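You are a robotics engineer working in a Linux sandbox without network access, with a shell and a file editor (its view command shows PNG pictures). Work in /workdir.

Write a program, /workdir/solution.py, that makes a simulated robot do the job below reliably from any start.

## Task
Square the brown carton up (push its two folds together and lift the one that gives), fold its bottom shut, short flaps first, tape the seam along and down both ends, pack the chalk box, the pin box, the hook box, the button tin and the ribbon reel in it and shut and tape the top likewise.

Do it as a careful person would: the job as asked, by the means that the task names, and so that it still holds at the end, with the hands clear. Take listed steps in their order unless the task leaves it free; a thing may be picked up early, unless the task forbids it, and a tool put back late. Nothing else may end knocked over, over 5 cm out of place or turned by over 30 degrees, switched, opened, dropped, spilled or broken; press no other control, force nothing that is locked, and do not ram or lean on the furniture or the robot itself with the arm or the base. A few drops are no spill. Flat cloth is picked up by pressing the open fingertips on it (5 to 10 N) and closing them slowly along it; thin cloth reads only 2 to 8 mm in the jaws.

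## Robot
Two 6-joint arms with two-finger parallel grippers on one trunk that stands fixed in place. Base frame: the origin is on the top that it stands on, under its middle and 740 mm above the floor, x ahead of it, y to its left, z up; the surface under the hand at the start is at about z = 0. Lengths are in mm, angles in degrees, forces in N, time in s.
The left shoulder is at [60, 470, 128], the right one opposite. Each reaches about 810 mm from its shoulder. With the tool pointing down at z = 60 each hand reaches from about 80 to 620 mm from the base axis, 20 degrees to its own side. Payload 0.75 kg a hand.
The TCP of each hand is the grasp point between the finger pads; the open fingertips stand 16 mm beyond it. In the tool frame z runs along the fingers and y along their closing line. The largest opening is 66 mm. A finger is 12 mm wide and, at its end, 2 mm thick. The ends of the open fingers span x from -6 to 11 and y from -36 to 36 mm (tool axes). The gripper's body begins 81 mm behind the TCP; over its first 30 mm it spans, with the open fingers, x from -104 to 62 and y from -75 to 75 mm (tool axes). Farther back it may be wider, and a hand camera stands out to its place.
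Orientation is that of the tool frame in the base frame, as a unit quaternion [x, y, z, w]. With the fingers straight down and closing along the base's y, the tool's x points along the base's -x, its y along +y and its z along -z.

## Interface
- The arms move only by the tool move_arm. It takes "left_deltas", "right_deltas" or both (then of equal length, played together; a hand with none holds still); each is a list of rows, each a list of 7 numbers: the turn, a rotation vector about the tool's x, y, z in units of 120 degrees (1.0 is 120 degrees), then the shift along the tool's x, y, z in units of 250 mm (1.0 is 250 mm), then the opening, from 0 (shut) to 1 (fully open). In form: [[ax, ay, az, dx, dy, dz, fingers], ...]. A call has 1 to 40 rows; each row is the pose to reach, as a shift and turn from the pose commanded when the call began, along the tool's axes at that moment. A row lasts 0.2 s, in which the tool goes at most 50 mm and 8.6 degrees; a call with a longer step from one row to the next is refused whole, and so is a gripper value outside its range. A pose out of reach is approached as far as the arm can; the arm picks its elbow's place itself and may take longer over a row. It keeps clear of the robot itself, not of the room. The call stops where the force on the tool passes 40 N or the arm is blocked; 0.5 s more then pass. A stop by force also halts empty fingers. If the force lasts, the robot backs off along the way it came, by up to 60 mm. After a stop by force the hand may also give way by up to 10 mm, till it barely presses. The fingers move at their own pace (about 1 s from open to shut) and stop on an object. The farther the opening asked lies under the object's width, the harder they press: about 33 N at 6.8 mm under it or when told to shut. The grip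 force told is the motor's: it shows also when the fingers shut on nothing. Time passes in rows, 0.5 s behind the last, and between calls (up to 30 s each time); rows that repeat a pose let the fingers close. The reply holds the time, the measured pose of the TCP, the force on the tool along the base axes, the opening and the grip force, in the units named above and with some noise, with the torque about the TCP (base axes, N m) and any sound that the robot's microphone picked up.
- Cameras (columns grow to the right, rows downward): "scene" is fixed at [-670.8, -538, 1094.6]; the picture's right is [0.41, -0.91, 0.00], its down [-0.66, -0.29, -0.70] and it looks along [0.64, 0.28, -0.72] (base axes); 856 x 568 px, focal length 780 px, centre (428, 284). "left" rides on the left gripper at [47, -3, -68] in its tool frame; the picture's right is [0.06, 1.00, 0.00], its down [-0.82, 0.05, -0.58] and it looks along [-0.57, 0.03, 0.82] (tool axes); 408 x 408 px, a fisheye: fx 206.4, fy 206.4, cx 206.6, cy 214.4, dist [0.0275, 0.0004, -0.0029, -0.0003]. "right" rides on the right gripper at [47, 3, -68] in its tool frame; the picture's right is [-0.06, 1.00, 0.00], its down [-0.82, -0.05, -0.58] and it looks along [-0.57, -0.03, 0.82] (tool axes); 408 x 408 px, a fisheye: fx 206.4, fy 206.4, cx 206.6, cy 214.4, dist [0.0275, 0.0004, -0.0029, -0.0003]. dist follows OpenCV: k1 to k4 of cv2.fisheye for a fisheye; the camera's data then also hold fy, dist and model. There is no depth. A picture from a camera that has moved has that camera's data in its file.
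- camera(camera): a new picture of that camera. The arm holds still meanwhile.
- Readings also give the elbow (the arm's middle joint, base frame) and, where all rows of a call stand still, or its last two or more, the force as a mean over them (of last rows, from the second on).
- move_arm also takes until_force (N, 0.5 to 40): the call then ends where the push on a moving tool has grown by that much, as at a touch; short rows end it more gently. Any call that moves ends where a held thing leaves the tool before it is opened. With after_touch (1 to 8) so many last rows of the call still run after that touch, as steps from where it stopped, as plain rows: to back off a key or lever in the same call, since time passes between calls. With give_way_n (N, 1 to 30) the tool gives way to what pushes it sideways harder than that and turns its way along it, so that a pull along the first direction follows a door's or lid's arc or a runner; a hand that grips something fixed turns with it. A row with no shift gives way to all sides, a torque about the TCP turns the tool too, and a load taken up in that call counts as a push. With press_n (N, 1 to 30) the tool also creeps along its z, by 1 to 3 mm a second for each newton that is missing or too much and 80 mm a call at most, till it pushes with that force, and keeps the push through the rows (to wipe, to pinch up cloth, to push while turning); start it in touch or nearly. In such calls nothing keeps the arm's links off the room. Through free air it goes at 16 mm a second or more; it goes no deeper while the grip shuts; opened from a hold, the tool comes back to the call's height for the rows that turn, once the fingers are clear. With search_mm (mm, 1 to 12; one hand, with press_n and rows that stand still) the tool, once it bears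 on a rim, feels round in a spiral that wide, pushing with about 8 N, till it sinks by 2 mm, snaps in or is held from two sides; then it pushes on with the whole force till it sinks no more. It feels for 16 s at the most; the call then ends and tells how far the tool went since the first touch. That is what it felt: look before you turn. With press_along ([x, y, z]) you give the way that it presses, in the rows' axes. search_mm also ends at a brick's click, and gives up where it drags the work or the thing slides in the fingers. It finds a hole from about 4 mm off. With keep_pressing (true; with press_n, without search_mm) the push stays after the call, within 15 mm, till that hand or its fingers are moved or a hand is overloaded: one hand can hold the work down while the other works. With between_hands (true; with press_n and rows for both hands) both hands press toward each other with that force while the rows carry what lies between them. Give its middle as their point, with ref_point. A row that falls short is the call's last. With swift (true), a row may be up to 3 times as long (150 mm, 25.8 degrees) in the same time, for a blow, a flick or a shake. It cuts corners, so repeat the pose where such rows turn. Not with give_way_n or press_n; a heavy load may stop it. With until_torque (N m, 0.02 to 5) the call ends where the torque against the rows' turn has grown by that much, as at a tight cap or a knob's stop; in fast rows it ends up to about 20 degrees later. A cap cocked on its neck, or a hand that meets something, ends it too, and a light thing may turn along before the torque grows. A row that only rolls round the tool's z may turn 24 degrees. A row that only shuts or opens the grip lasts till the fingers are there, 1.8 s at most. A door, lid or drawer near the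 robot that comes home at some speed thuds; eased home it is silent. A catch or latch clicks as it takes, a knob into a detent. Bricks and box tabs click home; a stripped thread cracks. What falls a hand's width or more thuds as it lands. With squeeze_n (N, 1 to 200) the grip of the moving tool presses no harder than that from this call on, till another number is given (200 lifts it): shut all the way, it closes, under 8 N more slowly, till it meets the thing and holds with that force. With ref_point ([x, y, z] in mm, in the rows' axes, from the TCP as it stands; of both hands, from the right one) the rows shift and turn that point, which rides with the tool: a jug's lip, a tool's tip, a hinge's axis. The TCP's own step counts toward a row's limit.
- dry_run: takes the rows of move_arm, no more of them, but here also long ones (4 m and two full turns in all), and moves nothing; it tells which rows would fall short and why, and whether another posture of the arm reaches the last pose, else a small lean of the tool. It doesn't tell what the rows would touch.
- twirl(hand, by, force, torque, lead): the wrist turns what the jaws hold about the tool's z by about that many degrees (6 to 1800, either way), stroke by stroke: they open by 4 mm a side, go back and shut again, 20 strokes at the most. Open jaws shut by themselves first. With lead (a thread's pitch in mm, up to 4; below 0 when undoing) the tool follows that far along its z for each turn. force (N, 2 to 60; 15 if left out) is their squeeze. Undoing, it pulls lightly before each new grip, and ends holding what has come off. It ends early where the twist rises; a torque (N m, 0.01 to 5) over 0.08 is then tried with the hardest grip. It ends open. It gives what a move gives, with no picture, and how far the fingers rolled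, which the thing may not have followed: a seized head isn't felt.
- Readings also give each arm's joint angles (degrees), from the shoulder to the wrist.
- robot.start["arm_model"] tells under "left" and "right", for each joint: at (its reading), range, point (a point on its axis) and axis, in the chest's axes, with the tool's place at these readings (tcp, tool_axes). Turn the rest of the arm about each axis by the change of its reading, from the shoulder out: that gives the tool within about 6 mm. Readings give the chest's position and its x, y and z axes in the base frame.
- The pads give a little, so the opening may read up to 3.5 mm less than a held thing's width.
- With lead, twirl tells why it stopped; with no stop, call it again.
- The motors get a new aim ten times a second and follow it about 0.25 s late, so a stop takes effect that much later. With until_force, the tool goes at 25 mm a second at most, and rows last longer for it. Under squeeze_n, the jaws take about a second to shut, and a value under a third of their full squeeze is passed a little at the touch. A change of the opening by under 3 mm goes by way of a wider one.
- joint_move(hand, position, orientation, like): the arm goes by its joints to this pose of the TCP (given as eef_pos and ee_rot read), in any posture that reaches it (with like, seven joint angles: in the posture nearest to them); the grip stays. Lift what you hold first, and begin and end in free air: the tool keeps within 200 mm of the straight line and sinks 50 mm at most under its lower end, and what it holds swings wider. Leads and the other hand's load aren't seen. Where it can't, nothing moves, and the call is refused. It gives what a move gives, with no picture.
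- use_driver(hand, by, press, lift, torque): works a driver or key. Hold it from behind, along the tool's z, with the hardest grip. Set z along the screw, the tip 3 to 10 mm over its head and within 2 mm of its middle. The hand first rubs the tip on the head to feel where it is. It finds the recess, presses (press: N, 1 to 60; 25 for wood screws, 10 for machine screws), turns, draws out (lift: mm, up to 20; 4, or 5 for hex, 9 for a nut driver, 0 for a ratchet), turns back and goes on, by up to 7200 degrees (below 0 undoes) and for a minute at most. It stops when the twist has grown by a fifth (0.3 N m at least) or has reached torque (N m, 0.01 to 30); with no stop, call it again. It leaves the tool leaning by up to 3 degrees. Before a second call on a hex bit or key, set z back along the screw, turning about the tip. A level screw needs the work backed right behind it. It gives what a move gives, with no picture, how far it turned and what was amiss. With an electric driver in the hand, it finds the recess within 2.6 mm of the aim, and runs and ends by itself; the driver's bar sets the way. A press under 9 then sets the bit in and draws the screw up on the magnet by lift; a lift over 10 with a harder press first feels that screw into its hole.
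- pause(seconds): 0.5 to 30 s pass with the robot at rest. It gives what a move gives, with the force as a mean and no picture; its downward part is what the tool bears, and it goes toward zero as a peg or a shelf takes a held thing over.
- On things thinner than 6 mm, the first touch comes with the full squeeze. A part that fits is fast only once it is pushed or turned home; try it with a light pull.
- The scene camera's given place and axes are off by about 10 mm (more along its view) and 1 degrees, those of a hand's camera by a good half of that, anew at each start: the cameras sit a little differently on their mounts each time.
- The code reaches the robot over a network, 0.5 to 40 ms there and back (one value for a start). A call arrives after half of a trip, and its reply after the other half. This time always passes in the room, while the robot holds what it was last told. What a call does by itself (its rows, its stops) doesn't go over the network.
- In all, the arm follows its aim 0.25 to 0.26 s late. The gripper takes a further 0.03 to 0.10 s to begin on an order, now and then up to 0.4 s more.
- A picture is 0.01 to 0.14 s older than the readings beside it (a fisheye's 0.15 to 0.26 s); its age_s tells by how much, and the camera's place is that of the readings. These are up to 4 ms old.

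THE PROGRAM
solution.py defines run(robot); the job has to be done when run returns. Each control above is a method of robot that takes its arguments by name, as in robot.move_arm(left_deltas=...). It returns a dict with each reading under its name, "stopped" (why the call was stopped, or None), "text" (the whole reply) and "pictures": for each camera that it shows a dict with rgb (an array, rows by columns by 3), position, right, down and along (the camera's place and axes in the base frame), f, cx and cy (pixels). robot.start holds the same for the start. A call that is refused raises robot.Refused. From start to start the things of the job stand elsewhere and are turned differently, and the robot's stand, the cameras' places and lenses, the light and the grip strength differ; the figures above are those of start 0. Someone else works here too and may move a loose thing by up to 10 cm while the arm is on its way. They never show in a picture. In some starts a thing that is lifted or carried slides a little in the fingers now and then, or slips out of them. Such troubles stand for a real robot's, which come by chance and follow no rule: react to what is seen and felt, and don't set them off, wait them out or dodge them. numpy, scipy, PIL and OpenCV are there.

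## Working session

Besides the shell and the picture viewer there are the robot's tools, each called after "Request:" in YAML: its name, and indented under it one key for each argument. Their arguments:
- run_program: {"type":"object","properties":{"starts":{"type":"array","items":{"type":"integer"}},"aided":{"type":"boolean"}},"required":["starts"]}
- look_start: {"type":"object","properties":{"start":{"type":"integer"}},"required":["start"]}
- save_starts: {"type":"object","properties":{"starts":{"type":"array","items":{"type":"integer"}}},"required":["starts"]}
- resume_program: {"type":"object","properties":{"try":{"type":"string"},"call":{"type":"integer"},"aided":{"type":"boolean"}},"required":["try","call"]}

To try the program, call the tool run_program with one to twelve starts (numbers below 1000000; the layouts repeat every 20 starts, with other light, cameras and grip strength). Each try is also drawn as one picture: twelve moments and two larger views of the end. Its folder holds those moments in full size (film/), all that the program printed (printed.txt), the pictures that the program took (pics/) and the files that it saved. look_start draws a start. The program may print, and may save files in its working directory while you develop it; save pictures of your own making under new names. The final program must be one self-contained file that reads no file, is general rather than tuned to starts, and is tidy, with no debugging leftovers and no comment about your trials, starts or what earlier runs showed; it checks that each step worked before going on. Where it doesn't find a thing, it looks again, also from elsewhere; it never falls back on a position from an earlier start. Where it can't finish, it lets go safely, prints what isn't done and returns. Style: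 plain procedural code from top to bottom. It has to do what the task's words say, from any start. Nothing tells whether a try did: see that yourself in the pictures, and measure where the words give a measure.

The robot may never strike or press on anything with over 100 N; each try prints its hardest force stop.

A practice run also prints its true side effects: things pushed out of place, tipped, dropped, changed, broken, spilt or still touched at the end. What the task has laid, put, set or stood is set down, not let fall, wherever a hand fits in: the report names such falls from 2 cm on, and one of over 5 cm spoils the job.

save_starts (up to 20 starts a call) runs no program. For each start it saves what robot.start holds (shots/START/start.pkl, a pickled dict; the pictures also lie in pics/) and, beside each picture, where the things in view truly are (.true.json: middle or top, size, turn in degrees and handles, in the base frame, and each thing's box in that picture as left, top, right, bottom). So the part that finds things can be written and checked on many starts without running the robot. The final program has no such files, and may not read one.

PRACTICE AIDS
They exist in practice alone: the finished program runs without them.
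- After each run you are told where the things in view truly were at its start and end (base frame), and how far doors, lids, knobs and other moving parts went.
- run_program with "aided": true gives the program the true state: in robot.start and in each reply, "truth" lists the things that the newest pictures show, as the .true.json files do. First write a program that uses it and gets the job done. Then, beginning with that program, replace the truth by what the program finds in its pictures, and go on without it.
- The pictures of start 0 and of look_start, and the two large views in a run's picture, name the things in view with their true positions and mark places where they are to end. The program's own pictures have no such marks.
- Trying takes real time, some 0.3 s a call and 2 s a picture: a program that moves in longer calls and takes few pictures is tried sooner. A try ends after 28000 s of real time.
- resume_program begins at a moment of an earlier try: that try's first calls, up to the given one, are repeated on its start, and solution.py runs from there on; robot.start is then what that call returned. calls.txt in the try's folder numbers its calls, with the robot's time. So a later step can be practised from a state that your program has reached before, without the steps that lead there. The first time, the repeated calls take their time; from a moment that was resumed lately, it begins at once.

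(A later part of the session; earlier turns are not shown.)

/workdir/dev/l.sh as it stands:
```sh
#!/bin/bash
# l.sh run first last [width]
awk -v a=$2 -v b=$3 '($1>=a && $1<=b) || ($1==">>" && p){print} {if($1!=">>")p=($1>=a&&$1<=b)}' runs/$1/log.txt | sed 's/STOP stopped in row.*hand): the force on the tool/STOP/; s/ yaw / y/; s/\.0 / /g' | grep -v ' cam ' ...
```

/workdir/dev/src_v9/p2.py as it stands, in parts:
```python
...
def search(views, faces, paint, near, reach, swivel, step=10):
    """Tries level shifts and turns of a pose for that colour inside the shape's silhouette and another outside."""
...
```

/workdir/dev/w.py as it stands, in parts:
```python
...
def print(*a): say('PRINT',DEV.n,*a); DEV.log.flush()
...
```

```bash
cd /workdir; cat src/p2.py
```

```text
# ---------------------------------------------------------------- finding a shape in pictures

View = namedtuple('View', 'p R hand focal centre dist hsv shades hidden')
Paint = namedtuple('Paint', 'hue spread saturation pale', defaults=[False])
Fit = namedtuple('Fit', 'pose values match')


def view_of(shot, hand):
    """A hand camera's picture, white-balanced on its grey parts. The black robot hides what is behind it."""
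    rgb = cv2.GaussianBlur(shot['rgb'].astype(np.float32), (0, 0), 0.7)
    top = rgb.max(axis=2)
    grey = rgb[(rgb.min(axis=2) > 0.78 * top) & (top > 70) & (top < 252)]
    white = np.median(grey, axis=0) if len(grey) > 500 else np.full(3, 150, np.float32)
    rgb *= 1 + (white.mean() / white - 1) * np.clip((258 - top[..., None]) / 20, 0, 1)
    light = rgb.mean(axis=2, keepdims=True)
    hsv = cv2.cvtColor(rgb, cv2.COLOR_RGB2HSV)
    black = (top < 75) & (np.ptp(rgb, axis=2) < 9 + 0.2 * top)
    return View(*camera_pose(shot), hand, np.array([shot['f'], shot['fy']]), np.array([shot['cx'], shot['cy']]), shot['dist'], hsv,
                np.dstack([(rgb - light) / (light + 25), 0.6 * np.log(light + 25)]),
                cv2.morphologyEx(black.astype(np.float32), cv2.MORPH_OPEN, np.ones((5, 5))))


def corrected(view, error):
    """The camera where it truly stands, given the errors of its arm."""
    mount = rig.mount[view.hand]
    R = view.R @ mount.R.T
    tool = bent(view.hand, Pose(view.p - R @ mount.p, R), error[:6])
    return view._replace(p=local(tool, *(mount.p + error[9:])), R=tool.R @ turn_by(error[6:9]) @ mount.R)


def fisheye(view, angle):
    return angle * np.polyval([*view.dist[::-1], 1], angle ** 2)


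def project(view, points):
    ray = (points - view.p) @ view.R
    aside = np.hypot(ray[..., 0], ray[..., 1]) + 1e-9
    return view.centre + view.focal * ray[..., :2] * (fisheye(view, np.arctan2(aside, ray[..., 2])) / aside)[..., None]


def improved(misfit, change, doubt, weight, blur):
    """One robust least-squares step for unknowns that are each doubted by so much. Also returns the misfit that remains."""
    gaps = misfit(change)
    slopes = np.array([(misfit(change + nudged) - gaps) * 100 for nudged in np.diag(doubt / 100)]).T
    step = np.zeros(len(doubt))
    for _ in range(6):
        trust = weight / (1 + ((gaps + slopes @ step) / blur) ** 2) ** 2 / max(1, blur / 2) ** 2
        step = -np.linalg.solve(slopes.T * trust @ slopes + np.eye(len(doubt)), slopes.T * trust @ gaps + change / doubt)
    return change + step * doubt, gaps + slopes @ step


def sample(image, pixels, outside=0.):
    flat = pixels.reshape(-1, pixels.shape[-2], 2).astype(np.float32)
    parts = [cv2.remap(image, flat[first:first + 30000], None, cv2.INTER_LINEAR, borderValue=outside)
             for first in range(0, len(flat), 30000)]
    return np.concatenate(parts).reshape(pixels.shape[:-1] + image.shape[2:])


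def painted(view, paint):
    """1 where a picture has that colour, 0 where it has another and 0.5 where it is hidden."""
    hue, saturation = view.hsv[..., 0], view.hsv[..., 1]
    share = (np.clip((paint.spread - np.abs(wrapped(hue - paint.hue))) / 4 + 0.5, 0, 1)
             * np.clip(3 * saturation / paint.saturation - 2, 0, 1))
    if paint.pale:
        share = np.maximum(share, np.clip(3 - saturation / 0.06, 0, 1))
    return np.where(view.hidden > 0, 0.5, share).astype(np.float32)


def rim_points(faces):
    """Points along the sides of convex faces, and the step from each to the next."""
    points, steps = [], []
    for face in faces:
        count = 40 // len(face)
        sides = np.roll(face, -1, axis=0) - face
        points.append((face + sides * (np.arange(count)[:, None, None] + 0.5) / count).reshape(-1, 3))
        steps.append(np.tile(sides / count, (count, 1)))
    return np.vstack(points), np.vstack(steps)


def first_hit(faces, eye, points):
    """How far towards each point a line of sight meets the nearest face: 1 at the point, infinite for none."""
    nearest = np.full(len(points), np.inf)
    for face in faces:
        normal = np.cross(face[1] - face[0], face[2] - face[1])
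        share = (face[0] - eye) @ normal / ((points - eye) @ normal + 1e-9)
        inward = np.cross(normal, np.roll(face, -1, axis=0) - face)
        inside = ((eye + share[:, None] * (points - eye)) @ inward.T >= (face * inward).sum(axis=1)).all(axis=1)
        nearest = np.where(inside & (share > 0), np.minimum(nearest, share), nearest)
    return nearest


def rims_from(eye, faces):
    """The rim points; across each a unit vector, outwards on the silhouette; which are visible, and which on the silhouette."""
    points, steps = rim_points(faces)
    across = np.cross(steps, points - eye)
    across /= np.linalg.norm(across, axis=1, keepdims=True) + 1e-9
    distance = np.linalg.norm(points - eye, axis=1)
    visible = first_hit(faces, eye, points) > 1 - 4 / distance
    ahead, behind = (np.isfinite(first_hit(faces, eye, points + across * side * distance[:, None] / 150)) for side in (1, -1))
    return points, np.where(ahead[:, None], -across, across), visible, visible & (ahead != behind)


def posed(pose, faces):
    return [pose.p + np.asarray(face, float) @ pose.R.T for face in faces]


def search(views, faces, paint, near, reach, swivel, step=10):
    """Tries level shifts and turns of a pose for that colour inside the shape's silhouette and another outside."""
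    offsets = np.arange(-reach, reach + 1, step)
    shifts = np.array([[x, y, 0.] for x in offsets for y in offsets])
    probes = []
    for view in views:
        points, outwards, _, silhouette = rims_from(view.p, posed(near, faces))
        points, outwards = points[silhouette], outwards[silhouette]
        inner = np.vstack([points - outwards * step * 0.8, (points + points.mean(axis=0)) / 2])
        probes.append((view, cv2.GaussianBlur(painted(view, paint), (0, 0), 2), inner - near.p, points + outwards * step - near.p))
    best = (-np.inf, near)
    for angle in np.arange(-swivel, swivel + 1, 6):
        R = turn(Z, angle)
        score = np.mean([sign * sample(mask, project(view, near.p + shifts[:, None] + part @ R.T), 0.5).mean(axis=1)
                         for view, mask, inner, outer in probes for sign, part in ((2, inner), (-2, outer))], axis=0)
        if score.max() > best[0]:
            best = (score.max(), Pose(near.p + shifts[score.argmax()], R @ near.R))
    return best[1]


def edges_near(view, mask, faces, blur):
    """For each rim point: the pixel of the likeliest edge across it, that direction, the edge's strength, and its weight."""
    points, across, visible, silhouette = rims_from(view.p, faces)
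    pixels = project(view, points)
    along = project(view, points + rim_points(faces)[1] * 0.1) - pixels
    spacing = np.linalg.norm(along, axis=1, keepdims=True) + 1e-9
    normal = along[:, ::-1] * [1, -1] / spacing
    normal *= np.sign(((project(view, points + across) - pixels) * normal).sum(axis=1, keepdims=True))
    offsets = np.arange(-2.5 * blur - 3, 2.5 * blur + 3.1, 0.5)
    lines = pixels[:, None] + normal[:, None] * offsets[:, None]
    shades, colour = sample(view.shades, lines), sample(mask, lines)
    strength = np.linalg.norm(shades[:, 8:-4] - shades[:, 4:-8], axis=2)
    strength = strength / (strength + 0.1)
    strength[silhouette] *= np.clip(0.4 + 0.8 * (colour[:, :-12] - colour[:, 12:]), 0.1, 1.2)[silhouette]
    hidden = cv2.dilate(sample(view.hidden, lines, 1.), np.ones((1, 13)))[:, 6:-6]
    score = strength * (hidden < 0.3) * np.exp(-0.5 * (offsets[6:-6] / blur) ** 2)
    peak = (strength >= cv2.dilate(strength, np.ones((1, 5)))) * score
    best = peak.argmax(axis=1)
    weight = (silhouette if blur > 5 else visible) * (hidden[:, hidden.shape[1] // 2] < 0.3) * np.minimum(1, 2 * spacing[:, 0])
    rows = np.arange(len(points))
    return lines[rows, best + 6], normal, peak[rows, best], weight


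def refine(views, shape, paint, near, values=(), doubt=(), blurs=(9, 6, 4, 3, 2, 1.5, 1.5)):
    """Lays a shape's rims on the pictures' edges by its level pose and its own values. The match is the share that fits."""
    def state(change):
        return Pose(near.p + level(change), turn(Z, change[2]) @ near.R), np.add(values, change[3:])

    def faces(change):
        pose, own = state(change)
        return posed(pose, shape(*own))

    def misfit(change):
        points = rim_points(faces(change))[0]
        return ((np.concatenate([project(view, points) for view in views]) - targets) * normals).sum(axis=1)

    masks = [painted(view, paint) for view in views]
    change = np.zeros(3 + len(values))
    for blur in blurs:
        found = [edges_near(view, mask, faces(change), blur) for view, mask in zip(views, masks)]
        targets, normals, strength, weight = map(np.concatenate, zip(*found))
        change, gaps = improved(misfit, change, np.array([40., 40., 20., *doubt]), weight * strength, blur)
    return Fit(*state(change), weight @ ((strength > 0.2) & (np.abs(gaps) < 1.5)) / (weight.sum() + 5))


def colour_patch(views, paint, near, reach):
    """The middle of the best lone patch of a colour, about as big as a fist, on the level of a point."""
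    offsets = np.arange(-reach - 80, reach + 81, 4.)
    grid = near + X * offsets[:, None, None] + Y * offsets[None, :, None]
    shares = np.array([sample(painted(view, paint), project(view, grid), 0.5) for view in views])
    share = (shares * (shares != 0.5)).sum(axis=0) / ((shares != 0.5).sum(axis=0) + 0.2)
    score = (cv2.GaussianBlur(share, (0, 0), 4) - 1.5 * cv2.GaussianBlur(share, (0, 0), 10))[20:-20, 20:-20]
    return grid[20:-20, 20:-20][np.unravel_index(score.argmax(), score.shape)]


# ---------------------------------------------------------------- measuring the arms' errors

# joint angles from which the hand cameras see the bench and the room, with the wrists turned every way
SURVEY = [(5, 5, 60, 35, 110, 20), (20, -10, 75, 25, 100, 45), (30, -15, 90, 40, 70, 60), (40, 10, 60, 0, 118, 140),
          (45, 15, 50, 20, 118, 70), (50, -10, 80, 0, 90, 0), (55, -10, 90, -40, 65, -30), (55, -5, 70, -30, 100, -70),
          (60, 10, 60, 10, 112, -40), (35, 5, 55, -20, 115, -40)]
ARM_DOUBT = np.array([0.7, 0.5, 0.5, 2.3, 1.8, 2., 0.5, 0.5, 0.5, 4., 4., 7.])


def look(hand):
    reply = rig.robot.camera(camera=hand)
    listen(reply)
    return corrected(view_of(reply['pictures'][hand], hand), rig.error[hand])


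def landmarks(view):
    """The picture's distinctive spots: their directions in the camera's axes and their descriptions."""
    grey = np.clip((view.shades[..., 3] - 1.95) * 175, 0, 255).astype(np.uint8)
    clear = (cv2.dilate(view.hidden, np.ones((7, 7))) == 0).astype(np.uint8)
    spots, marks = cv2.SIFT_create(700, contrastThreshold=0.02, enable_precise_upscale=True).detectAndCompute(grey, clear)
    flat = (np.array([spot.pt for spot in spots]) - view.centre) / view.focal
    radius, angles = np.linalg.norm(flat, axis=1) + 1e-9, np.linspace(0, 1.6, 400)
    angle = np.interp(radius, fisheye(view, angles), angles)
    return np.column_stack([flat * (np.sin(angle) / radius)[:, None], np.cos(angle)]), np.sqrt(marks / marks.sum(axis=1, keepdims=True))


def shared_landmarks(views):
    """For each spot that shows in two pictures: the numbers of the pictures, and its direction in each."""
    found = [landmarks(view) for view in views]
    pairs, directions = [], []
    for i, j in combinations(range(len(views)), 2):
        (rays, marks), (other_rays, other_marks) = found[i], found[j]
        one, other, baseline = rays @ views[i].R.T, other_rays @ views[j].R.T, unit(views[j].p - views[i].p)
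        plane = np.cross(baseline, one)
        may_meet = ((np.abs(plane @ other.T) < 0.2 * np.linalg.norm(plane, axis=1, keepdims=True))
                    & ((one @ baseline)[:, None] > other @ baseline - 0.2) & (one @ other.T > 0))
        unlike = np.sqrt(np.abs(2 - 2 * may_meet * (marks @ other_marks.T)))
        best, (least, second) = unlike.argmin(axis=1), np.partition(unlike, 1, axis=1)[:, :2].T
        sure = (least < np.minimum(0.75 * second, 0.45)) & (unlike.argmin(axis=0)[best] == np.arange(len(best)))
        pairs += [(i, j)] * sure.sum()
        directions += zip(rays[sure], other_rays[best[sure]])
    return np.array(pairs), np.array(directions)


def arm_errors(views):
    """The errors under which the lines of sight to shared spots meet, and how many of them then do."""
    pairs, directions = shared_landmarks(views)

    def misfit(change):
        cameras = [corrected(view, change[:12] if view.hand == LEFT else change[12:]) for view in views]
        places, axes = np.array([camera.p for camera in cameras])[pairs], np.array([camera.R for camera in cameras])[pairs]
        rays = np.einsum('nvij,nvj->nvi', axes, directions)
        planes = np.cross((places[:, 1] - places[:, 0])[:, None], rays)
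        return views[0].focal[0] * (planes[:, 0] * rays[:, 1]).sum(axis=1) / np.linalg.norm(planes, axis=(1, 2))

    change = np.zeros(24)
    for blur in (20, 12, 8, 5, 3, 2, 1.5, 1, 0.7, 0.7):
        change, gaps = improved(misfit, change, np.tile(ARM_DOUBT, 2), 0.6, blur)
    return {LEFT: change[:12], RIGHT: change[12:]}, np.abs(gaps) < 1


def calibrate():
    """Finds the errors of the joints and camera mounts from a look round."""
    nudge(RIGHT, Z * (345 - rig.aim[RIGHT].p[2]))
    views = []
    for change in (0, [-4, 0, 0, 5, -8, -15]):
        for q in SURVEY:
            swing(**{hand: pose_for(hand, np.add(q, change)) for hand in SHOULDER}, hold=2)
            views += [look(hand) for hand in SHOULDER]
        errors, met = arm_errors(views)
        if met.sum() > 1000 and met.mean() > 0.5:
            rig.error = errors
            rig.aim = {hand: bent(hand, pose, errors[hand][:6]) for hand, pose in rig.aim.items()}
            return
    raise Trouble('the pictures do not tell where the hands truly are')


# ---------------------------------------------------------------- the things

HALF_LENGTH, HALF_WIDTH, FLAP = 114., 79., 75.  # the carton from outside
BOTTOM_UP, UPRIGHT = 121., 48.  # height of the walls' middle
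SHORT_CREASE, LONG_CREASE, LID = 41.5, 45.5, 49.  # above the walls' middle
UP, SHUT = (0, 0, 0, 0), (88, 88, 92, 92)  # angles of the left, right, far and near flap
FLAP_STATES = [UP, (-40, -40, 0, 0), (-40, -40, 92, 92), (50, 50, 92, 92), SHUT]
BOARD = np.array([135., 100., 12.])  # half length, half width, height
GUN_HEIGHT = 29.
GUN_GRIP = 50.  # ahead of the handle's middle; a drooping gun then comes to rest with its handle under the hand's bracket
HUB, ROLLER = np.array([131., 26.5, 0.]), np.array([236., -34., GUN_HEIGHT])  # from the middle of the gun's handle
GUN_PLATE = np.array([[57., -14., 1.], [240., -35., 1.], [161., 42., 1.], [57., 42., 1.]])
BROWN, RED, GUN_COLOURS = Paint(33, 14, 0.2), Paint(0, 15, 0.25), Paint(18, 30, 0.6)
Item = namedtuple('Item', 'length width height round paint')
ITEMS = {'chalk box': Item(62., 55., 28., False, Paint(52, 10, 0.2)), 'button tin': Item(56., 56., 28., True, RED),
         'hook box': Item(60., 45., 25., False, Paint(145, 30, 0.15)), 'ribbon reel': Item(56., 56., 28., True, Paint(318, 28, 0.17, pale=True)),
         'pin box': Item(66., 42., 22., False, Paint(215, 25, 0.2))}


def oblong(first, last, half_width, *heights):
    return [np.array([[first, -half_width, z], [last, -half_width, z], [last, half_width, z], [first, half_width, z]]) for z in heights]


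def disc(centre, radius, *heights):
    return [np.array([[centre[0] + radius * cos(angle), centre[1] + radius * sin(angle), z] for angle in range(0, 360, 18)])
            for z in heights]


def board_shape():
    return oblong(-BOARD[0], BOARD[0], BOARD[1], 0, BOARD[2])


def item_shape(size):
    if size.round:
        return disc(Z, size.width / 2, 0, size.height)
    return oblong(-size.length / 2, size.length / 2, size.width / 2, 0, size.height)


def gun_shape(neck=70):
    """The red hub and handle, then the roll of tape."""
    return disc(HUB, 37.3, 54.3) + oblong(-60, neck, 11, 20, 38) + disc(HUB, 53.5, 4, 54)


def sleeve_shape(angle):
    """The carton lying on a long wall, its short walls at an angle to it."""
    lean = 150 * np.array([cos(angle), 0, sin(angle)]) + Z * 4
    ends = np.array([[-112., 0, 2], [112., 0, 2]])
    ring = [ends[0], ends[1], ends[1] + lean, ends[0] + lean, ends[0]]
    return [np.array([one - Y * 119, other - Y * 119, other + Y * 119, one + Y * 119]) for one, other in zip(ring, ring[1:])]


def carton_shape(middle, shear, left, right, far, near):
    """The standing carton with its upper flaps at these angles: 0 is upright and 90 shut."""
    across = np.array([sin(shear), cos(shear), 0])
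    faces = []
    for out, along, crease, angle in ((across * 78, X * 113, LONG_CREASE, left), (-across * 78, X * 113, LONG_CREASE, right),
                                      (X * 113, across * 78, SHORT_CREASE, far), (-X * 113, across * 78, SHORT_CREASE, near)):
        top, inwards = out + Z * (middle + crease + 1), -unit(out - unit(along) * (out @ unit(along)))
        faces.append(np.array([out - along, out + along, top + along, top - along]))
        tip, along = top + (FLAP + 1) * (Z * cos(angle) + inwards * sin(angle)), along - unit(along) * 4
        faces.append(np.array([top - along, top + along, tip + along, tip - along]))
    return faces


def fit_board(views, near, reach, swivel):
    return refine(views, board_shape, BROWN, search(views, board_shape(), BROWN, near, reach, swivel))


def fit_item(views, name, near, reach):
    """Finds it by its colour, which its sides may lack in the shade."""
    size = ITEMS[name]
    shape, colour = item_shape(size), size.paint._replace(pale=False)
    starts = [Pose(colour_patch(views, colour, near.p + Z * size.height, reach) - Z * size.height, near.R)]
    if not size.round:
        found = [search(views, faces, colour, starts[0], 16, 90, 4) for faces in (shape, shape[1:])]
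        starts = [Pose(pose.p, turn(Z, angle) @ pose.R) for pose in found for angle in (0, 90)]
    return max((refine(views, lambda: shape, size.paint, pose, blurs=(5, 4, 3, 2, 1.5, 1.5)) for pose in starts), key=lambda fit: fit.match)


def fit_sleeve(views, near, reach, swivel, angles):
    return max((refine(views, sleeve_shape, BROWN, search(views, sleeve_shape(angle), BROWN, near, reach, swivel), [angle], [angle / 8])
                for angle in angles), key=lambda fit: fit.match)


def fit_carton(views, near, reach, swivel, middle, flaps):
    def shape(*values):
        return carton_shape(middle, *values)

    return max((refine(views, shape, BROWN, search(views, shape(shear, *flaps), BROWN, near, reach, swivel), [shear, *flaps], [4, 10, 10, 10, 10])
                for shear in ((0, -12, 12) if flaps[2] < 45 else (0,))), key=lambda fit: fit.match)


def flap_angle(views, fit, middle, flap):
    """A flap's fitted angle, or quite another if its free rims clearly lie on edges only there."""
    masks, rims = [painted(view, BROWN) for view in views], 80 * flap + 40 + np.flatnonzero(np.arange(40) % 4)

    def support(angle):
        faces = posed(fit.pose, carton_shape(middle, *np.where(np.arange(5) == flap + 1, angle, fit.values)))
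        strength, weight = np.hstack([np.array(edges_near(view, mask, faces, 1.5)[2:])[:, rims] for view, mask in zip(views, masks)])
        return (strength @ weight + 2) / (weight.sum() + 8)

    fitted = fit.values[flap + 1]
    if support(fitted) > 0.43:
        return fitted
    other = max(range(-66, 130, 3), key=support)
    return other if support(other) > max(0.42, support(fitted) + 0.13) else fitted


def fit_gun(views, near, reach, swivel):
    """It should lie hub up. After a fall it may lie on its hub, with its steel plate hiding all of the roll but one side."""
    near = placed(*near.p[:2], yaw_of(near))
    pose = search(views, gun_shape()[:3], RED, near, reach, 2 * swivel)
    fits = [refine(views, gun_shape, RED, search(views, gun_shape()[:3], RED, pose, 12, 6, 4), blurs=(4, 3, 3, 2, 2, 1.5, 1.5))]
    if fits[0].match < 0.6:
        faces = [GUN_PLATE] + oblong(-60, 57, 11, 22, 46) + disc(HUB, 53.5, 4, 54)
        handle = search(views, oblong(-60, 57, 11, 34), RED, near, reach, 2 * swivel, 7)
        for angle in (0, 180):
            fit = refine(views, lambda: faces, GUN_COLOURS, Pose(handle.p + Z * 56, turn(Z, angle) @ handle.R @ turn(X, 180)))
            roll, steel = (sample(painted(views[0], GUN_COLOURS._replace(saturation=0.35)), project(views[0], face)).mean()
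                           for face in posed(fit.pose, disc(HUB + Y * 34, 12, 4) + disc(HUB - Y * 14, 18, 1)))
            fits.append(fit._replace(match=fit.match + 0.3 * (roll - 2 * steel) - 0.1))
    return max(fits, key=lambda fit: fit.match)


def gun_grasp(gun):
    ahead = gun.R[:, 0]
    return Pose(local(gun, GUN_GRIP, 0, GUN_HEIGHT), slanted(ahead, 39, ahead))


def fit_grip(view, tool):
    """The held gun's pose in the tool's frame. It may have drooped round the fingertips, or slid between them."""
    lying = placed(0, 0, 0)
    grasp = gun_grasp(lying)

    def drooped(angle, rise):
        return Pose(grasp.p + Z * rise - turn(Y, angle) @ grasp.p, turn(Y, angle))

    view = view._replace(**chained(grasp, inverse(tool), view)._asdict())
    best = max((refine([view], lambda *own: posed(drooped(*own), gun_shape(100)), GUN_COLOURS, lying, [angle, 0], [8, 4],
                       (20, 14, 9, 6, 4, 3, 2, 2)) for angle in (0, 7, 14)), key=lambda fit: fit.match)
    return best._replace(pose=chained(inverse(grasp), best.pose, drooped(*best.values)))


# ---------------------------------------------------------------- looking

def viewpoint(hand, target, distance, slant, aside=0, camera_side=None):
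    """A tool pose that looks at a point, slanted away from the shoulder as near to the wish as the arm allows, and from aside."""
    back = unit(level(SHOULDER[hand] - target))
    ahead = np.cross(Z, back) * MIRROR[hand]
    poses = []
    for change in sorted(range(-40, 41, 5), key=abs):
        R = pointing(-Z - back * tan(slant + change) - ahead * tan(aside), back if camera_side is None else camera_side)
        poses.append(Pose(target - R[:, 2] * distance, R))
    return max(poses, key=lambda pose: min(joint_room(hand, pose), 9))


def look_from(**poses):
    for hand in poses:
        rig.opening[hand] = FULL_OPENING
    swing(**poses, hold=2)
    return [look(hand) for hand in poses]


def see(name, take, fit, near, sure=True):
    """Fits a thing to pictures taken of its likely place. Where it isn't there, it searches widely and looks from elsewhere."""
    for aside in (0, 10, -8, 16, 4):
        views = take(near, aside)
        found = fit(views, near, 40, 18) if sure else None
        if not sure or found.match < 0.65:
            wide = fit(views, near, 150, 60 if sure else 90)
            found = wide if not sure or wide.match > found.match + 0.1 else found
        if found.match > 0.5 and apart(found.pose, near)[0] < 70:
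            return found, views
        if found.match > 0.4:
            near, sure = found.pose, True
    raise Trouble(f'the {name} is not to be seen')


def look_down_on(place, aside, distance=300):
    """Two pictures by the left hand, as a shiny top may glare in one."""
    return (look_from(left=viewpoint(LEFT, place.p, distance, -10, aside))
            + look_from(left=viewpoint(LEFT, place.p, distance, 10, aside + 15, X + Y)))


def on_board(board, point):
    return (np.abs((point - board.p) @ board.R)[:2] < BOARD[:2]).all()


def item_fitter(name, board):
    def fit(views, place, reach, swivel=0):
        item = fit_item(views, name, Pose(level(place.p) + Z * BOARD[2], place.R), reach)
        return item if on_board(board, item.pose.p) else fit_item(views, name, shifted(item.pose, -Z * BOARD[2]), 20)
    return fit


def see_item(name, near, board):
    return see(name, lambda place, aside: look_down_on(place, aside, 220), item_fitter(name, board), near)[0].pose


def see_goods(near, names, sure=True):
    """The board, and the named items on or beside it."""
    found, views = see('board', look_down_on, fit_board, near, sure)
    board, items = alike(found.pose, near), {}
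    for name in names:
        found = item_fitter(name, board)(views, board, 240)
        items[name] = found.pose if found.match > 0.5 else see_item(name, found.pose if found.match > 0.3 else board, board)
    return board, items


def see_sleeve(near, angles, sure=True):
    """The lying carton, and the angle to which it is open."""
    def take(place, aside):
        spot = local(place, 60, 0, 70 * sin(angles[0]))
        return look_from(right=viewpoint(RIGHT, spot, 310, 0, aside, -X))

    found, _ = see('carton', take, lambda *where: fit_sleeve(*where, angles), near, sure)
    return found.pose, found.values[0]


def see_carton(near, middle, flaps, hands=(LEFT, RIGHT), taped=False):
    """The standing carton, and the angles of its flaps, which need not be the expected ones."""
    def take(place, aside):
        return look_from(**{hand: viewpoint(hand, local(place, z=middle + 40), 280, 30, aside + 10) for hand in hands})

    def fit(*where):
        expected = fit_carton(*where, middle, flaps)
        others = [fit_carton(*where, middle, state) for state in FLAP_STATES if expected.match < 0.55]
        return max([expected] + others, key=lambda one: one.match)

    found, views = see('carton', take, fit, near)
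    in_sight = 4 if found.values[2] < 40 else 2
    angles = [found.values[flap + 1] if taped else flap_angle(views, found, middle, flap) for flap in range(in_sight)]
    return found.pose, np.array(angles + list(SHUT[in_sight:]))


def see_gun(near, sure=True):
    def take(place, aside):
        return look_from(right=viewpoint(RIGHT, local(place, 100), 270, 0, aside))

    return see('tape gun', take, fit_gun, near, sure)[0].pose


def see_grip(known=None):
    """The held gun's pose in the tool's frame."""
    for _ in range(3):
        found = fit_grip(look(RIGHT), pose_of(RIGHT))
        if found.match > 0.42:
            return found.pose
        if known and width_of(RIGHT) > 15:
            return known
        nudge(RIGHT, Z * 15, hold=2)
    raise Trouble('the tape gun is not in the hand')


def lies_in(box, name):
    """Whether an item's colour shows inside the carton."""
    view, = look_from(left=Pose(local(box, 0, 10, 215), slanted(-box.R[:, 1], 8, box.R[:, 1])))
    grid = box.p + np.array([[x, y, 55] for x in range(-104, 105, 4) for y in range(-72, 73, 4)]) @ box.R.T
    return (sample(painted(view, ITEMS[name].paint._replace(pale=False)), project(view, grid)) > 0.7).sum() > 12
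```

```bash
cd /workdir; dev/l.sh 072_start165 217 245 210; echo; dev/l.sh 072_start168 156 186 210
```

```text
217 see_carton t334 l 213,131,399 e 35,33,99 F 1,-1,0 w66 | r 211,-165,403 e -39,-32,103 F 2,1,2 w66 | c 208,-16,122 y4 v 0,0,-100 bB=-33 fB=-35 lW=96  
>>   219 see carton err 2,4,-2 m0.68 pics 2 val -5,-29,-34,1,0 true 6 -35 -33 0 0
>>   flaps -29,-34,1,0
220 fold_short_flaps t337 l 355,1,295 e 142,-126,-105 F -2,5,-2 w0 | r 65,-24,298 e -144,138,-103 F 0,-2,-2 w0 | c 208,-16,122 y3 v 0,0,-100 bB=-33 fB=-35 lW=96  
221 fold_short_flaps t338 l 360,-6,227 e 5,-3,-65 F 4,-5,1 w0 | r 64,-20,229 e -1,1,-63 F 0,4,1 w0 | c 208,-16,122 y3 v 0,0,-100 bB=-33 fB=-35 lW=96  
222 fold_short_flaps t340 l 360,-2,231 e 0,4,4 F 3,-5,1 w0 | r 58,-20,231 e -6,0,1 F 1,2,1 w0 | c 208,-16,122 y3 v 0,0,-100 bB=-33 fB=-35 lW=96  
223 fold_short_flaps t340 l 350,-2,229 e -10,1,-2 F 2,-4,0 w0 | r 68,-21,231 e 8,0,1 F -1,0,-1 w0 | c 208,-16,122 y3 v 0,0,-100 bB=-33 fB=-35 lW=96  
224 fold_short_flaps t341 l 339,0,228 e -9,3,0 F 3,-4,2 w0 | r 80,-22,232 e 8,-2,3 F -1,-2,-1 w0 | c 208,-15,122 y3 v 0,0,-100 bB=-33 fB=-35 lW=95  
225 fold_short_flaps t342 l 334,-1,228 e -2,4,1 F 3,-2,4 w0 | r 86,-20,230 e 0,-1,5 F -3,-4,4 w0 | c 208,-14,121 y3 v 0,0,-100 bB=-33 fB=-35 lB=6 lW=95 rB=7  
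226 fold_short_flaps t343 l 325,-1,228 e -2,5,5 F 3,-2,7 w0 | r 94,-18,227 e 0,0,8 F -2,-2,8 w0 | c 208,-14,121 y3 v 0,0,-100 bB=-33 fB=-35 lB=13 lW=95 rB=15  
227 fold_short_flaps t344 l 316,-4,222 e -1,4,6 F 3,-1,7 w0 | r 106,-18,220 e 1,0,8 F -2,1,7 w0 | c 208,-15,121 y3 v 0,0,-100 bB=-33 fB=-35 lB=22 lW=95 rB=26  
228 fold_short_flaps t345 l 306,-6,215 e -2,4,6 F 2,0,5 w0 | r 114,-18,207 e -1,0,3 F 0,2,5 w0 | c 208,-16,121 y3 v 0,0,-100 bB=-33 fB=-35 lB=31 lW=95 rB=35  
229 fold_short_flaps t346 l 299,-5,210 e -1,5,10 F 1,0,4 w0 | r 117,-17,204 e -5,2,6 F -2,2,6 w0 | c 208,-14,121 y3 v 0,0,-100 bB=-33 fB=-35 lB=36 lW=95 rB=38  
230 fold_short_flaps t346 l 302,-1,206 e 8,8,11 F 2,1,5 w0 | r 116,-16,204 e -12,3,8 F -5,3,6 w0 | c 208,-13,121 y3 v 0,0,-100 bB=-33 fB=-35 lB=34 lW=95 rB=37  
231 fold_short_flaps t348 l 300,-2,201 e 9,7,13 F 3,3,6 w0 | r 120,-17,198 e -13,4,4 F -5,5,6 w0 | c 208,-14,121 y3 v 0,0,-100 bB=-33 fB=-35 lB=46 lW=95 rB=54  
232 fold_short_flaps t348 l 295,-2,194 e 12,9,12 F 5,0,4 w0 | r 125,-17,193 e -18,5,4 F -5,4,5 w0 | c 208,-14,121 y3 v 0,0,-100 bB=-33 fB=-35 lB=64 lW=95 rB=68  
233 fold_short_flaps t349 l 290,-1,190 e 14,10,12 F 3,4,4 w0 | r 138,-20,189 e -13,4,3 F -4,4,6 w0 | c 207,-14,121 y4 v 0,0,-100 bB=-33 fB=-35 lB=76 lW=95 rB=81  
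234 fold_short_flaps t350 l 289,-2,187 e 17,10,12 F 2,6,6 w0 | r 137,-20,189 e -17,4,7 F -5,-2,10 w0 | c 208,-14,121 y4 v 0,0,-100 bB=-33 fB=-35 lB=81 lW=95 rB=81  
235 fold_short_flaps t351 l 290,0,187 e 21,13,16 F 5,6,10 w0 | r 135,-19,188 e -18,4,11 F -7,-4,13 w0 | c 207,-13,121 y4 v 0,0,-100 bB=-33 fB=-35 lB=81 lW=95 rB=81  
236 fold_short_flaps t352 l 291,0,187 e 25,14,20 F 3,12,20 w0 | r 136,-17,188 e -19,5,18 F -7,-12,28 w0 | c 208,-11,121 y3 v 0,0,-100 bB=-33 fB=-35 lB=81 lW=95 rB=81  
237 fold_short_flaps t353 l 292,2,188 e 26,16,30 F -1,2,4 w0 | r 137,-14,188 e -19,8,30 F 0,-1,5 w0 | c 209,-9,121 y3 v 0,0,-100 bB=-33 fB=-37 lB=78 lW=95 rB=81 STOP passed  
>> !237 fold_short_flaps stopped in row 2 (right hand): the force on the tool passed its limit at 42 N (the readings are from after the stop); the commanded pose is now the measured one 
>> PRINT 237 Setback: stopped in row 2 (right hand): the force on the tool passed its limit at 42 N (the readings are from after the stop); the commanded pose is now the measured one.
238 withdraw t354 l 287,0,189 e -5,-3,0 F -2,3,3 w14 | r 143,-15,190 e 6,-1,2 F 2,1,5 w14 | c 209,-10,121 y3 v 0,0,-100 bB=-33 fB=-36 lB=80 lW=95 rB=82  
239 withdraw t356 l 293,3,250 e 1,1,62 F -2,3,-1 w14 | c 208,-7,122 y4 v 0,0,-100 bB=-33 fB=-35 lB=45 lW=94 rB=82  
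240 withdraw t359 l 261,216,299 e -31,214,49 F 2,-2,1 w14 | in 203,-6,161 y-177 bB=-33 fB=-35 lB=45 rB=82  
241 withdraw t360 r 138,-12,239 e 1,2,51 F 0,1,-1 w14 | c 214,-4,122 y4 v 0,0,-100 bB=-33 fB=-35 lB=45 lW=93 rB=47  
242 withdraw t362 r 136,-112,249 e -1,-98,-1 F -1,2,1 w14 | c 214,-4,122 y4 v 0,0,-100 bB=-33 fB=-35 lB=45 lW=93 rB=47  
243 see_carton t365 l 204,125,394 e -56,-95,94 F 0,0,-1 w66 | r 202,-168,400 e 65,-54,150 F 0,-2,-3 w66 | c 214,-5,122 y4 v 0,0,-100 bB=-33 fB=-35 lB=45 lW=93 rB=47  
>>   245 see carton err 2,-2,2 m0.58 pics 2 val 0,87,88,92,92 true 3 -35 -33 45 47
>>   flaps 87,88,92,92

156 fold_short_flaps t256 l 351,-21,298 e 141,-148,-103 F -2,3,-2 w0 | r 61,-37,292 e -146,126,-109 F -1,-3,-2 w0 | c 200,-28,122 y-0 v 0,0,-100 bB=-28 fB=-36 lW=95  
157 fold_short_flaps t257 l 356,-27,224 e 5,-3,-68 F 4,-7,2 w0 | r 55,-31,232 e -7,0,-60 F 0,3,0 w0 | c 200,-28,122 y-0 v 0,0,-100 bB=-28 fB=-36 lW=95  
158 fold_short_flaps t258 l 357,-23,231 e 1,4,7 F 3,-5,2 w0 | r 54,-31,232 e 0,0,0 F 1,1,0 w0 | c 200,-28,122 y-0 v 0,0,-100 bB=-28 fB=-36 lW=95  
159 fold_short_flaps t259 l 348,-22,230 e -9,2,-1 F 2,-5,2 w0 | r 66,-32,230 e 10,-1,0 F -1,-1,0 w0 | c 200,-28,122 y-0 v 0,0,-100 bB=-28 fB=-36 lW=95  
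160 fold_short_flaps t260 l 339,-22,229 e -6,2,0 F 4,-6,3 w0 | r 76,-32,229 e 8,-1,0 F -2,-3,2 w0 | c 200,-27,121 y-0 v 0,0,-100 bB=-28 fB=-36 lB=4 lW=94  
161 fold_short_flaps t261 l 330,-21,228 e -1,4,2 F 4,-5,3 w0 | r 84,-31,228 e 3,-1,2 F -2,-1,5 w0 | c 200,-26,121 y-0 v 0,0,-100 bB=-28 fB=-36 lB=10 lW=94 rB=9  
162 fold_short_flaps t262 l 324,-21,227 e 3,5,6 F 5,-3,6 w0 | r 93,-30,226 e 3,0,5 F -1,-2,7 w0 | c 200,-26,121 y0 v 0,0,-100 bB=-28 fB=-36 lB=16 lW=94 rB=16  
163 fold_short_flaps t262 l 310,-23,220 e 0,4,5 F 2,-2,6 w0 | r 102,-30,219 e 3,0,3 F 0,1,7 w0 | c 200,-26,121 y-0 v 0,0,-100 bB=-28 fB=-36 lB=28 lW=94 rB=26  
164 fold_short_flaps t263 l 304,-24,217 e 4,5,9 F 3,0,3 w0 | r 111,-31,208 e 3,0,-1 F 0,3,5 w0 | c 199,-26,121 y0 v 0,0,-100 bB=-28 fB=-36 lB=32 lW=94 rB=36  
165 fold_short_flaps t264 l 296,-25,211 e 3,5,11 F 3,0,2 w0 | r 112,-30,203 e -2,1,0 F -1,2,5 w0 | c 198,-26,121 y0 v 0,0,-100 bB=-28 fB=-36 lB=37 lW=95 rB=38  
166 fold_short_flaps t265 l 299,-20,208 e 12,8,15 F 3,2,3 w0 | r 111,-30,203 e -9,2,3 F -4,4,6 w0 | c 199,-25,121 y1 v 0,0,-100 bB=-28 fB=-36 lB=37 lW=95 rB=38  
167 fold_short_flaps t266 l 295,-21,203 e 12,7,17 F 3,2,5 w0 | r 117,-30,198 e -8,3,-1 F -5,4,6 w0 | c 199,-25,121 y1 v 0,0,-100 bB=-28 fB=-36 lB=49 lW=95 rB=55  
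168 fold_short_flaps t266 l 292,-20,198 e 15,9,17 F 4,1,4 w0 | r 125,-31,193 e -9,3,-2 F -4,4,5 w0 | c 199,-25,121 y1 v 0,0,-100 bB=-28 fB=-36 lB=64 lW=95 rB=70  
169 fold_short_flaps t267 l 289,-20,193 e 17,9,15 F 3,4,4 w0 | r 136,-33,188 e -7,2,-3 F -2,4,5 w0 | c 198,-25,121 y1 v 0,0,-100 bB=-28 fB=-36 lB=76 lW=95 rB=80  
170 fold_short_flaps t268 l 285,-21,190 e 17,9,16 F 4,2,5 w0 | r 137,-33,187 e -9,2,0 F -2,2,5 w0 | c 198,-25,121 y1 v 0,0,-100 bB=-28 fB=-36 lB=81 lW=95 rB=82  
171 fold_short_flaps t269 l 286,-21,190 e 20,10,20 F 4,3,11 w0 | r 136,-33,186 e -9,2,4 F -4,-1,11 w0 | c 198,-25,121 y1 v 0,0,-100 bB=-28 fB=-36 lB=81 lW=95 rB=82  
172 fold_short_flaps t270 l 286,-19,190 e 22,11,26 F 3,8,18 w0 | r 136,-31,186 e -8,3,10 F -4,-8,22 w0 | c 198,-22,121 y1 v 0,0,-100 bB=-28 fB=-36 lB=81 lW=95 rB=82  
173 fold_short_flaps t271 l 288,-19,189 e 24,10,34 F 2,12,27 w0 | r 136,-25,185 e -7,8,22 F -6,-9,37 w0 | c 198,-16,121 y1 v 0,0,-100 bB=-28 bT=-7 fB=-38 lB=81 lW=95 rB=82  
174 fold_short_flaps t271 l 288,-19,192 e 23,9,46 F 0,0,3 w0 | r 134,-25,185 e -9,9,38 F -2,-1,1 w0 | c 197,-14,121 y1 v 0,0,-100 bB=-28 fB=-36 lB=77 lW=94 rB=83 STOP passed  
>> !174 fold_short_flaps stopped in row 2 (right hand): the force on the tool passed its limit at 43 N (the readings are from after the stop); the commanded pose is now the measured one 
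>> PRINT 174 Setback: stopped in row 2 (right hand): the force on the tool passed its limit at 43 N (the readings are from after the stop); the commanded pose is now the measured one.
175 withdraw t273 l 291,-18,194 e 3,2,3 F -1,3,2 w14 | r 136,-25,185 e 1,0,0 F 0,-1,1 w14 | c 191,-13,121 y0 v 0,0,-100 bB=-28 fB=-36 lB=70 lW=92 rB=86  
176 withdraw t274 l 288,-17,249 e 0,2,58 F -3,4,-2 w14 | c 191,-13,121 y1 v 0,0,-100 bB=-28 fB=-36 fT=4 lB=44 lW=93 rB=85  
177 withdraw t277 l 262,216,300 e -26,236,50 F 2,-2,1 w14 | c 191,-13,121 y1 v 0,0,-100 bB=-28 fB=-36 fT=4 lB=44 lW=93 rB=85  
178 withdraw t279 r 135,-24,241 e 1,1,56 F 0,1,-3 w14 | c 202,-13,122 y0 v 0,0,-100 bB=-28 fB=-36 lB=44 lW=92 rB=49  
179 withdraw t280 r 135,-119,251 e 1,-95,1 F 0,3,1 w14 | c 202,-15,122 y1 v 0,0,-100 bB=-28 fB=-36 lB=44 lW=91 rB=49  
180 see_carton t284 l 206,124,394 e -54,-96,94 F 0,-1,0 w66 | r 199,-168,400 e 65,-43,150 F -1,-2,-2 w66 | c 201,-18,122 y2 v 0,0,-100 bB=-28 fB=-36 lB=44 lW=90 rB=49  
>>   182 see carton err 6,0,1 m0.63 pics 2 val 0,85,88,92,92 true 0 -36 -28 44 49
>>   flaps 85,88,92,92
183 slide_carton t313 l 202,91,223 e 0,-34,-178 F 1,0,1 w66 | r 215,-124,230 e 16,41,-171 F 1,-2,8 w66 | c 198,10,121 y4 v 0,0,-100 bB=-53 bT=-6 fB=-36 lB=44 lW=87 rB=49  
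184 slide_carton t314 l 206,79,176 e 3,-9,-42 F -1,1,30 w60 | r 215,-124,151 e 4,-2,-67 F 1,0,5 w66 | c 198,19,121 y3 v 0,0,-100 bB=-117 fB=-43 fT=-4 lB=46 lW=87 rB=55  
185 slide_carton t315 l 206,79,174 e 0,0,-1 F -1,1,1 w57 | r 214,-122,144 e -1,2,-7 F 0,0,2 w66 | c 197,22,122 y3 v 0,0,-100 bB=-121 fB=-42 lB=44 lW=87 rB=49 STOP passed i 
>> !185 slide_carton stopped in row 3 (left hand): the force on the tool passed its limit at 44 N (the readings are from after the stop); the commanded pose is now the measured one 
>> PRINT 185 Setback: stopped in row 3 (left hand): the force on the tool passed its limit at 44 N (the readings are from after the stop); the commanded pose is now the measured one.
186 withdraw t317 l 206,79,175 e 0,0,0 F 0,0,0 w66 | r 214,-122,145 e 0,0,0 F 0,-1,1 w66 | c 196,24,122 y4 v 0,0,-100 bB=-120 fB=-41 lB=40 lW=87 rB=49  
```

```bash
cd /workdir; cat > dev/sf.py <<'E'
import sys,re,glob
for d in sorted(sum([glob.glob('runs/'+p) for p in sys.argv[1:]],[])):
    L=open(d+'/log.txt').read().split('\n')
    blocks=[];cur=None;lastsee=''
    for l in L:
        if 'see carton' in l: lastsee=re.search(r'val (\S+)',l)[1]
        m=re.match(r'(\d+) fold_short_flaps',l)
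        if m:
            if cur is None: cur=[lastsee]; blocks.append(cur)
            cur.append(l)
        elif not l.startswith('>>'): cur=None
    for b in blocks[:1]:
        g=lambda l,k:(lambda m:int(m[1]) if m else 90 if k=='lW' else 0)(re.search(k+r'=(-?\d+)',l))
        F=lambda l:[int(x.split(',')[2]) for x in re.findall(r'F (\S+)',l)]
        s=' '.join(f"{g(l,'lW')}/{g(l,'lB')},{g(l,'rB')}" for l in b[12:20])
        print(d[5:8],d[-3:],b[0],'W0',g(b[1],'lW'),'|',s,'Fmax',max(max(F(l) or [0]) for l in b[1:]))
E
python3 dev/sf.py '067*' '069*' '070*' '072*'
```

```text
067 101 -4,-32,-31,-1,0 W0 94 | 94/52,52 94/66,75 94/79,83 94/83,83 94/83,83 94/83,83 94/83,84 92/95,95 Fmax 35
067 103 5,-34,-33,0,-1 W0 85 | 89/54,62 89/65,75 91/81,83 92/92,87 92/98,93 92/104,96 92/114,105 92/127,117 Fmax 7
067 104 0,-34,-28,1,0 W0 92 | 93/40,56 94/55,75 94/74,83 94/83,84 94/83,84 94/83,84 92/110,115 93/123,120 Fmax 24
067 105 -7,-29,-31,2,0 W0 97 | 97/42,46 97/57,72 97/68,79 96/78,79 96/79,79 96/79,80 92/107,116 92/119,121 Fmax 27
067 106 2,-33,-35,1,0 W0 91 | 93/51,50 94/65,73 94/79,83 94/83,83 94/83,83 94/83,83 91/111,119 91/122,126 Fmax 24
067 107 5,-31,-36,2,-1 W0 85 | 89/43,57 89/53,77 92/63,87 92/77,92 92/92,96 92/105,100 92/116,108 92/128,119 Fmax 10
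067 108 7,-35,-32,2,0 W0 85 | 88/56,49 88/68,67 90/77,79 90/86,86 90/94,91 90/104,96 90/114,103 90/122,117 Fmax 8
067 110 7,-35,-30,1,0 W0 85 | 89/55,55 89/68,68 90/79,80 90/86,85 91/95,93 91/101,98 91/111,104 91/121,119 Fmax 9
067 115 8,-36,-33,0,0 W0 83 | 88/46,51 88/63,70 90/71,83 90/84,88 90/94,93 91/100,97 91/113,106 91/122,119 Fmax 7
067 117 5,-32,-31,1,0 W0 87 | 90/46,49 90/60,71 92/74,82 92/86,88 92/95,92 92/100,96 92/110,106 92/122,119 Fmax 7
067 119 -3,-34,-28,2,0 W0 95 | 95/45,57 96/65,72 96/76,80 96/80,80 95/80,81 95/80,81 95/81,81 Fmax 29
069 120 8,-32,-36,0,-1 W0 85 | 91/44,57 91/62,73 94/73,84 94/81,84 94/84,84 92/104,105 92/112,113 92/122,122 Fmax 15
069 121 5,-33,-34,-1,0 W0 87 | 90/41,57 90/55,74 93/64,84 93/76,85 92/90,92 92/102,102 92/114,112 92/120,120 Fmax 9
069 122 4,-34,-31,1,-1 W0 87 | 89/39,61 89/60,76 91/73,88 92/83,90 92/92,96 92/103,101 92/115,107 93/127,118 Fmax 10
069 123 4,-33,-33,-1,-1 W0 88 | 89/45,63 90/61,75 93/70,84 93/83,85 93/85,85 92/107,100 92/116,110 92/125,119 Fmax 11
069 126 7,-34,-32,0,-1 W0 85 | 91/48,48 91/61,67 93/72,81 93/82,85 92/93,94 92/104,100 92/110,107 92/119,121 Fmax 10
069 127 6,-32,-32,1,-1 W0 84 | 88/41,64 89/62,79 90/71,87 92/80,93 92/86,94 92/88,103 92/115,106 92/126,118 Fmax 16
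069 129 8,-31,-32,1,1 W0 85 | 88/53,50 89/64,68 91/77,78 91/84,85 91/92,92 91/100,99 91/108,106 91/119,118 Fmax 9
069 132 2,-33,-32,1,0 W0 88 | 92/40,63 92/50,77 92/70,85 92/80,86 92/90,90 92/101,98 92/114,109 92/128,118 Fmax 6
069 133 -4,-32,-33,1,0 W0 93 | 93/54,54 93/65,71 94/78,83 94/84,84 93/84,84 93/84,84 92/111,116 92/123,122 Fmax 22
069 135 5,-30,-28,0,0 W0 86 | 89/45,51 89/62,69 91/74,82 91/83,88 91/92,92 91/104,98 91/113,106 91/122,118 Fmax 8
069 139 2,-34,-30,1,0 W0 89 | 91/41,57 91/60,72 93/76,82 93/84,84 93/84,84 92/103,97 92/112,106 92/125,117 Fmax 10
070 140 7,-32,-33,-1,-1 W0 86 | 89/48,60 89/61,76 93/65,85 93/80,85 92/89,92 92/104,101 92/115,110 92/123,119 Fmax 9
070 141 3,-29,-39,-1,-1 W0 87 | 88/40,57 89/56,76 92/63,87 92/80,91 92/94,96 92/107,100 92/115,106 92/128,118 Fmax 11
070 142 3,-32,-32,1,-1 W0 87 | 91/45,53 91/63,76 91/80,89 92/88,93 92/96,98 92/100,106 92/111,111 92/126,121 Fmax 9
070 144 -1,-32,-30,2,0 W0 92 | 93/51,56 94/68,70 95/81,82 95/81,82 95/82,82 95/82,82 92/111,115 92/127,122 Fmax 24
070 145 6,-34,-35,-1,0 W0 86 | 89/51,52 89/58,65 91/69,80 92/81,86 92/86,87 92/101,98 92/113,107 92/119,116 Fmax 7
070 147 6,-31,-40,1,0 W0 86 | 91/44,58 92/58,76 93/71,85 93/85,86 92/94,97 92/104,102 92/113,109 92/122,122 Fmax 8
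070 148 5,-35,-29,-2,-1 W0 86 | 89/58,54 89/70,67 91/74,78 91/84,86 91/94,91 91/104,96 91/114,103 91/123,117 Fmax 9
070 151 7,-32,-36,0,-1 W0 83 | 89/41,63 89/61,80 92/65,88 92/80,89 92/92,96 92/106,100 92/115,108 93/128,119 Fmax 13
070 154 6,-35,-33,-1,-1 W0 86 | 88/47,59 89/63,75 92/68,86 92/81,87 92/93,96 92/105,100 92/115,106 92/124,117 Fmax 11
070 156 5,-33,-33,-1,0 W0 86 | 89/48,53 89/63,72 91/71,83 91/80,89 91/92,94 91/102,100 91/112,105 91/124,118 Fmax 7
070 157 4,-33,-31,1,0 W0 87 | 89/39,53 89/55,71 91/70,82 92/80,89 92/91,93 92/101,98 92/112,101 92/123,116 Fmax 8
070 158 5,-32,-31,1,0 W0 86 | 89/44,51 89/58,72 89/72,85 90/82,90 90/90,95 90/100,100 90/111,105 90/120,117 Fmax 8
072 160 -1,-32,-33,1,0 W0 94 | 93/40,49 93/60,72 96/70,80 96/80,80 95/81,81 95/81,81 92/110,115 92/122,121 Fmax 28
072 161 4,-32,-34,0,-2 W0 86 | 91/38,55 92/55,75 93/75,85 93/86,86 92/98,92 92/100,100 92/111,109 92/123,121 Fmax 7
072 162 7,-31,-33,2,-1 W0 84 | 86/39,66 89/45,81 91/65,88 92/78,93 92/87,94 92/87,99 92/115,107 92/133,117 Fmax 14
072 163 1,-32,-34,0,-1 W0 90 | 91/39,60 92/50,76 94/69,83 94/83,83 94/83,83 94/83,83 93/116,114 92/128,118 Fmax 26
072 164 7,-32,-31,1,0 W0 85 | 86/42,60 86/57,73 88/71,84 88/82,90 88/95,95 88/104,101 88/113,106 88/124,118 Fmax 6
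072 165 -5,-29,-34,1,0 W0 96 | 95/46,54 95/64,68 95/76,81 95/81,81 95/81,81 95/81,81 95/78,81 Fmax 28
072 166 7,-32,-35,0,0 W0 85 | 90/55,46 90/66,67 92/77,83 92/85,88 92/93,94 92/101,101 92/110,109 92/119,121 Fmax 9
072 167 5,-32,-31,2,-1 W0 85 | 87/46,56 88/57,74 89/74,87 91/81,92 91/91,97 91/102,102 91/114,109 91/122,119 Fmax 10
072 168 -5,-36,-26,2,0 W0 95 | 95/49,55 95/64,70 95/76,80 95/81,82 95/81,82 95/81,82 95/81,82 94/77,83 Fmax 37
072 169 1,-34,-29,1,0 W0 90 | 90/40,55 91/56,72 94/68,82 95/80,82 94/82,82 94/82,82 92/111,112 92/124,116 Fmax 25
072 170 7,-34,-30,2,0 W0 85 | 89/51,52 89/67,68 92/73,80 92/83,85 92/92,91 92/103,95 92/112,103 92/122,116 Fmax 7
072 171 7,-32,-33,0,-1 W0 84 | 89/45,58 89/59,75 92/75,88 92/87,92 92/98,97 92/103,101 92/116,107 92/125,118 Fmax 8
```

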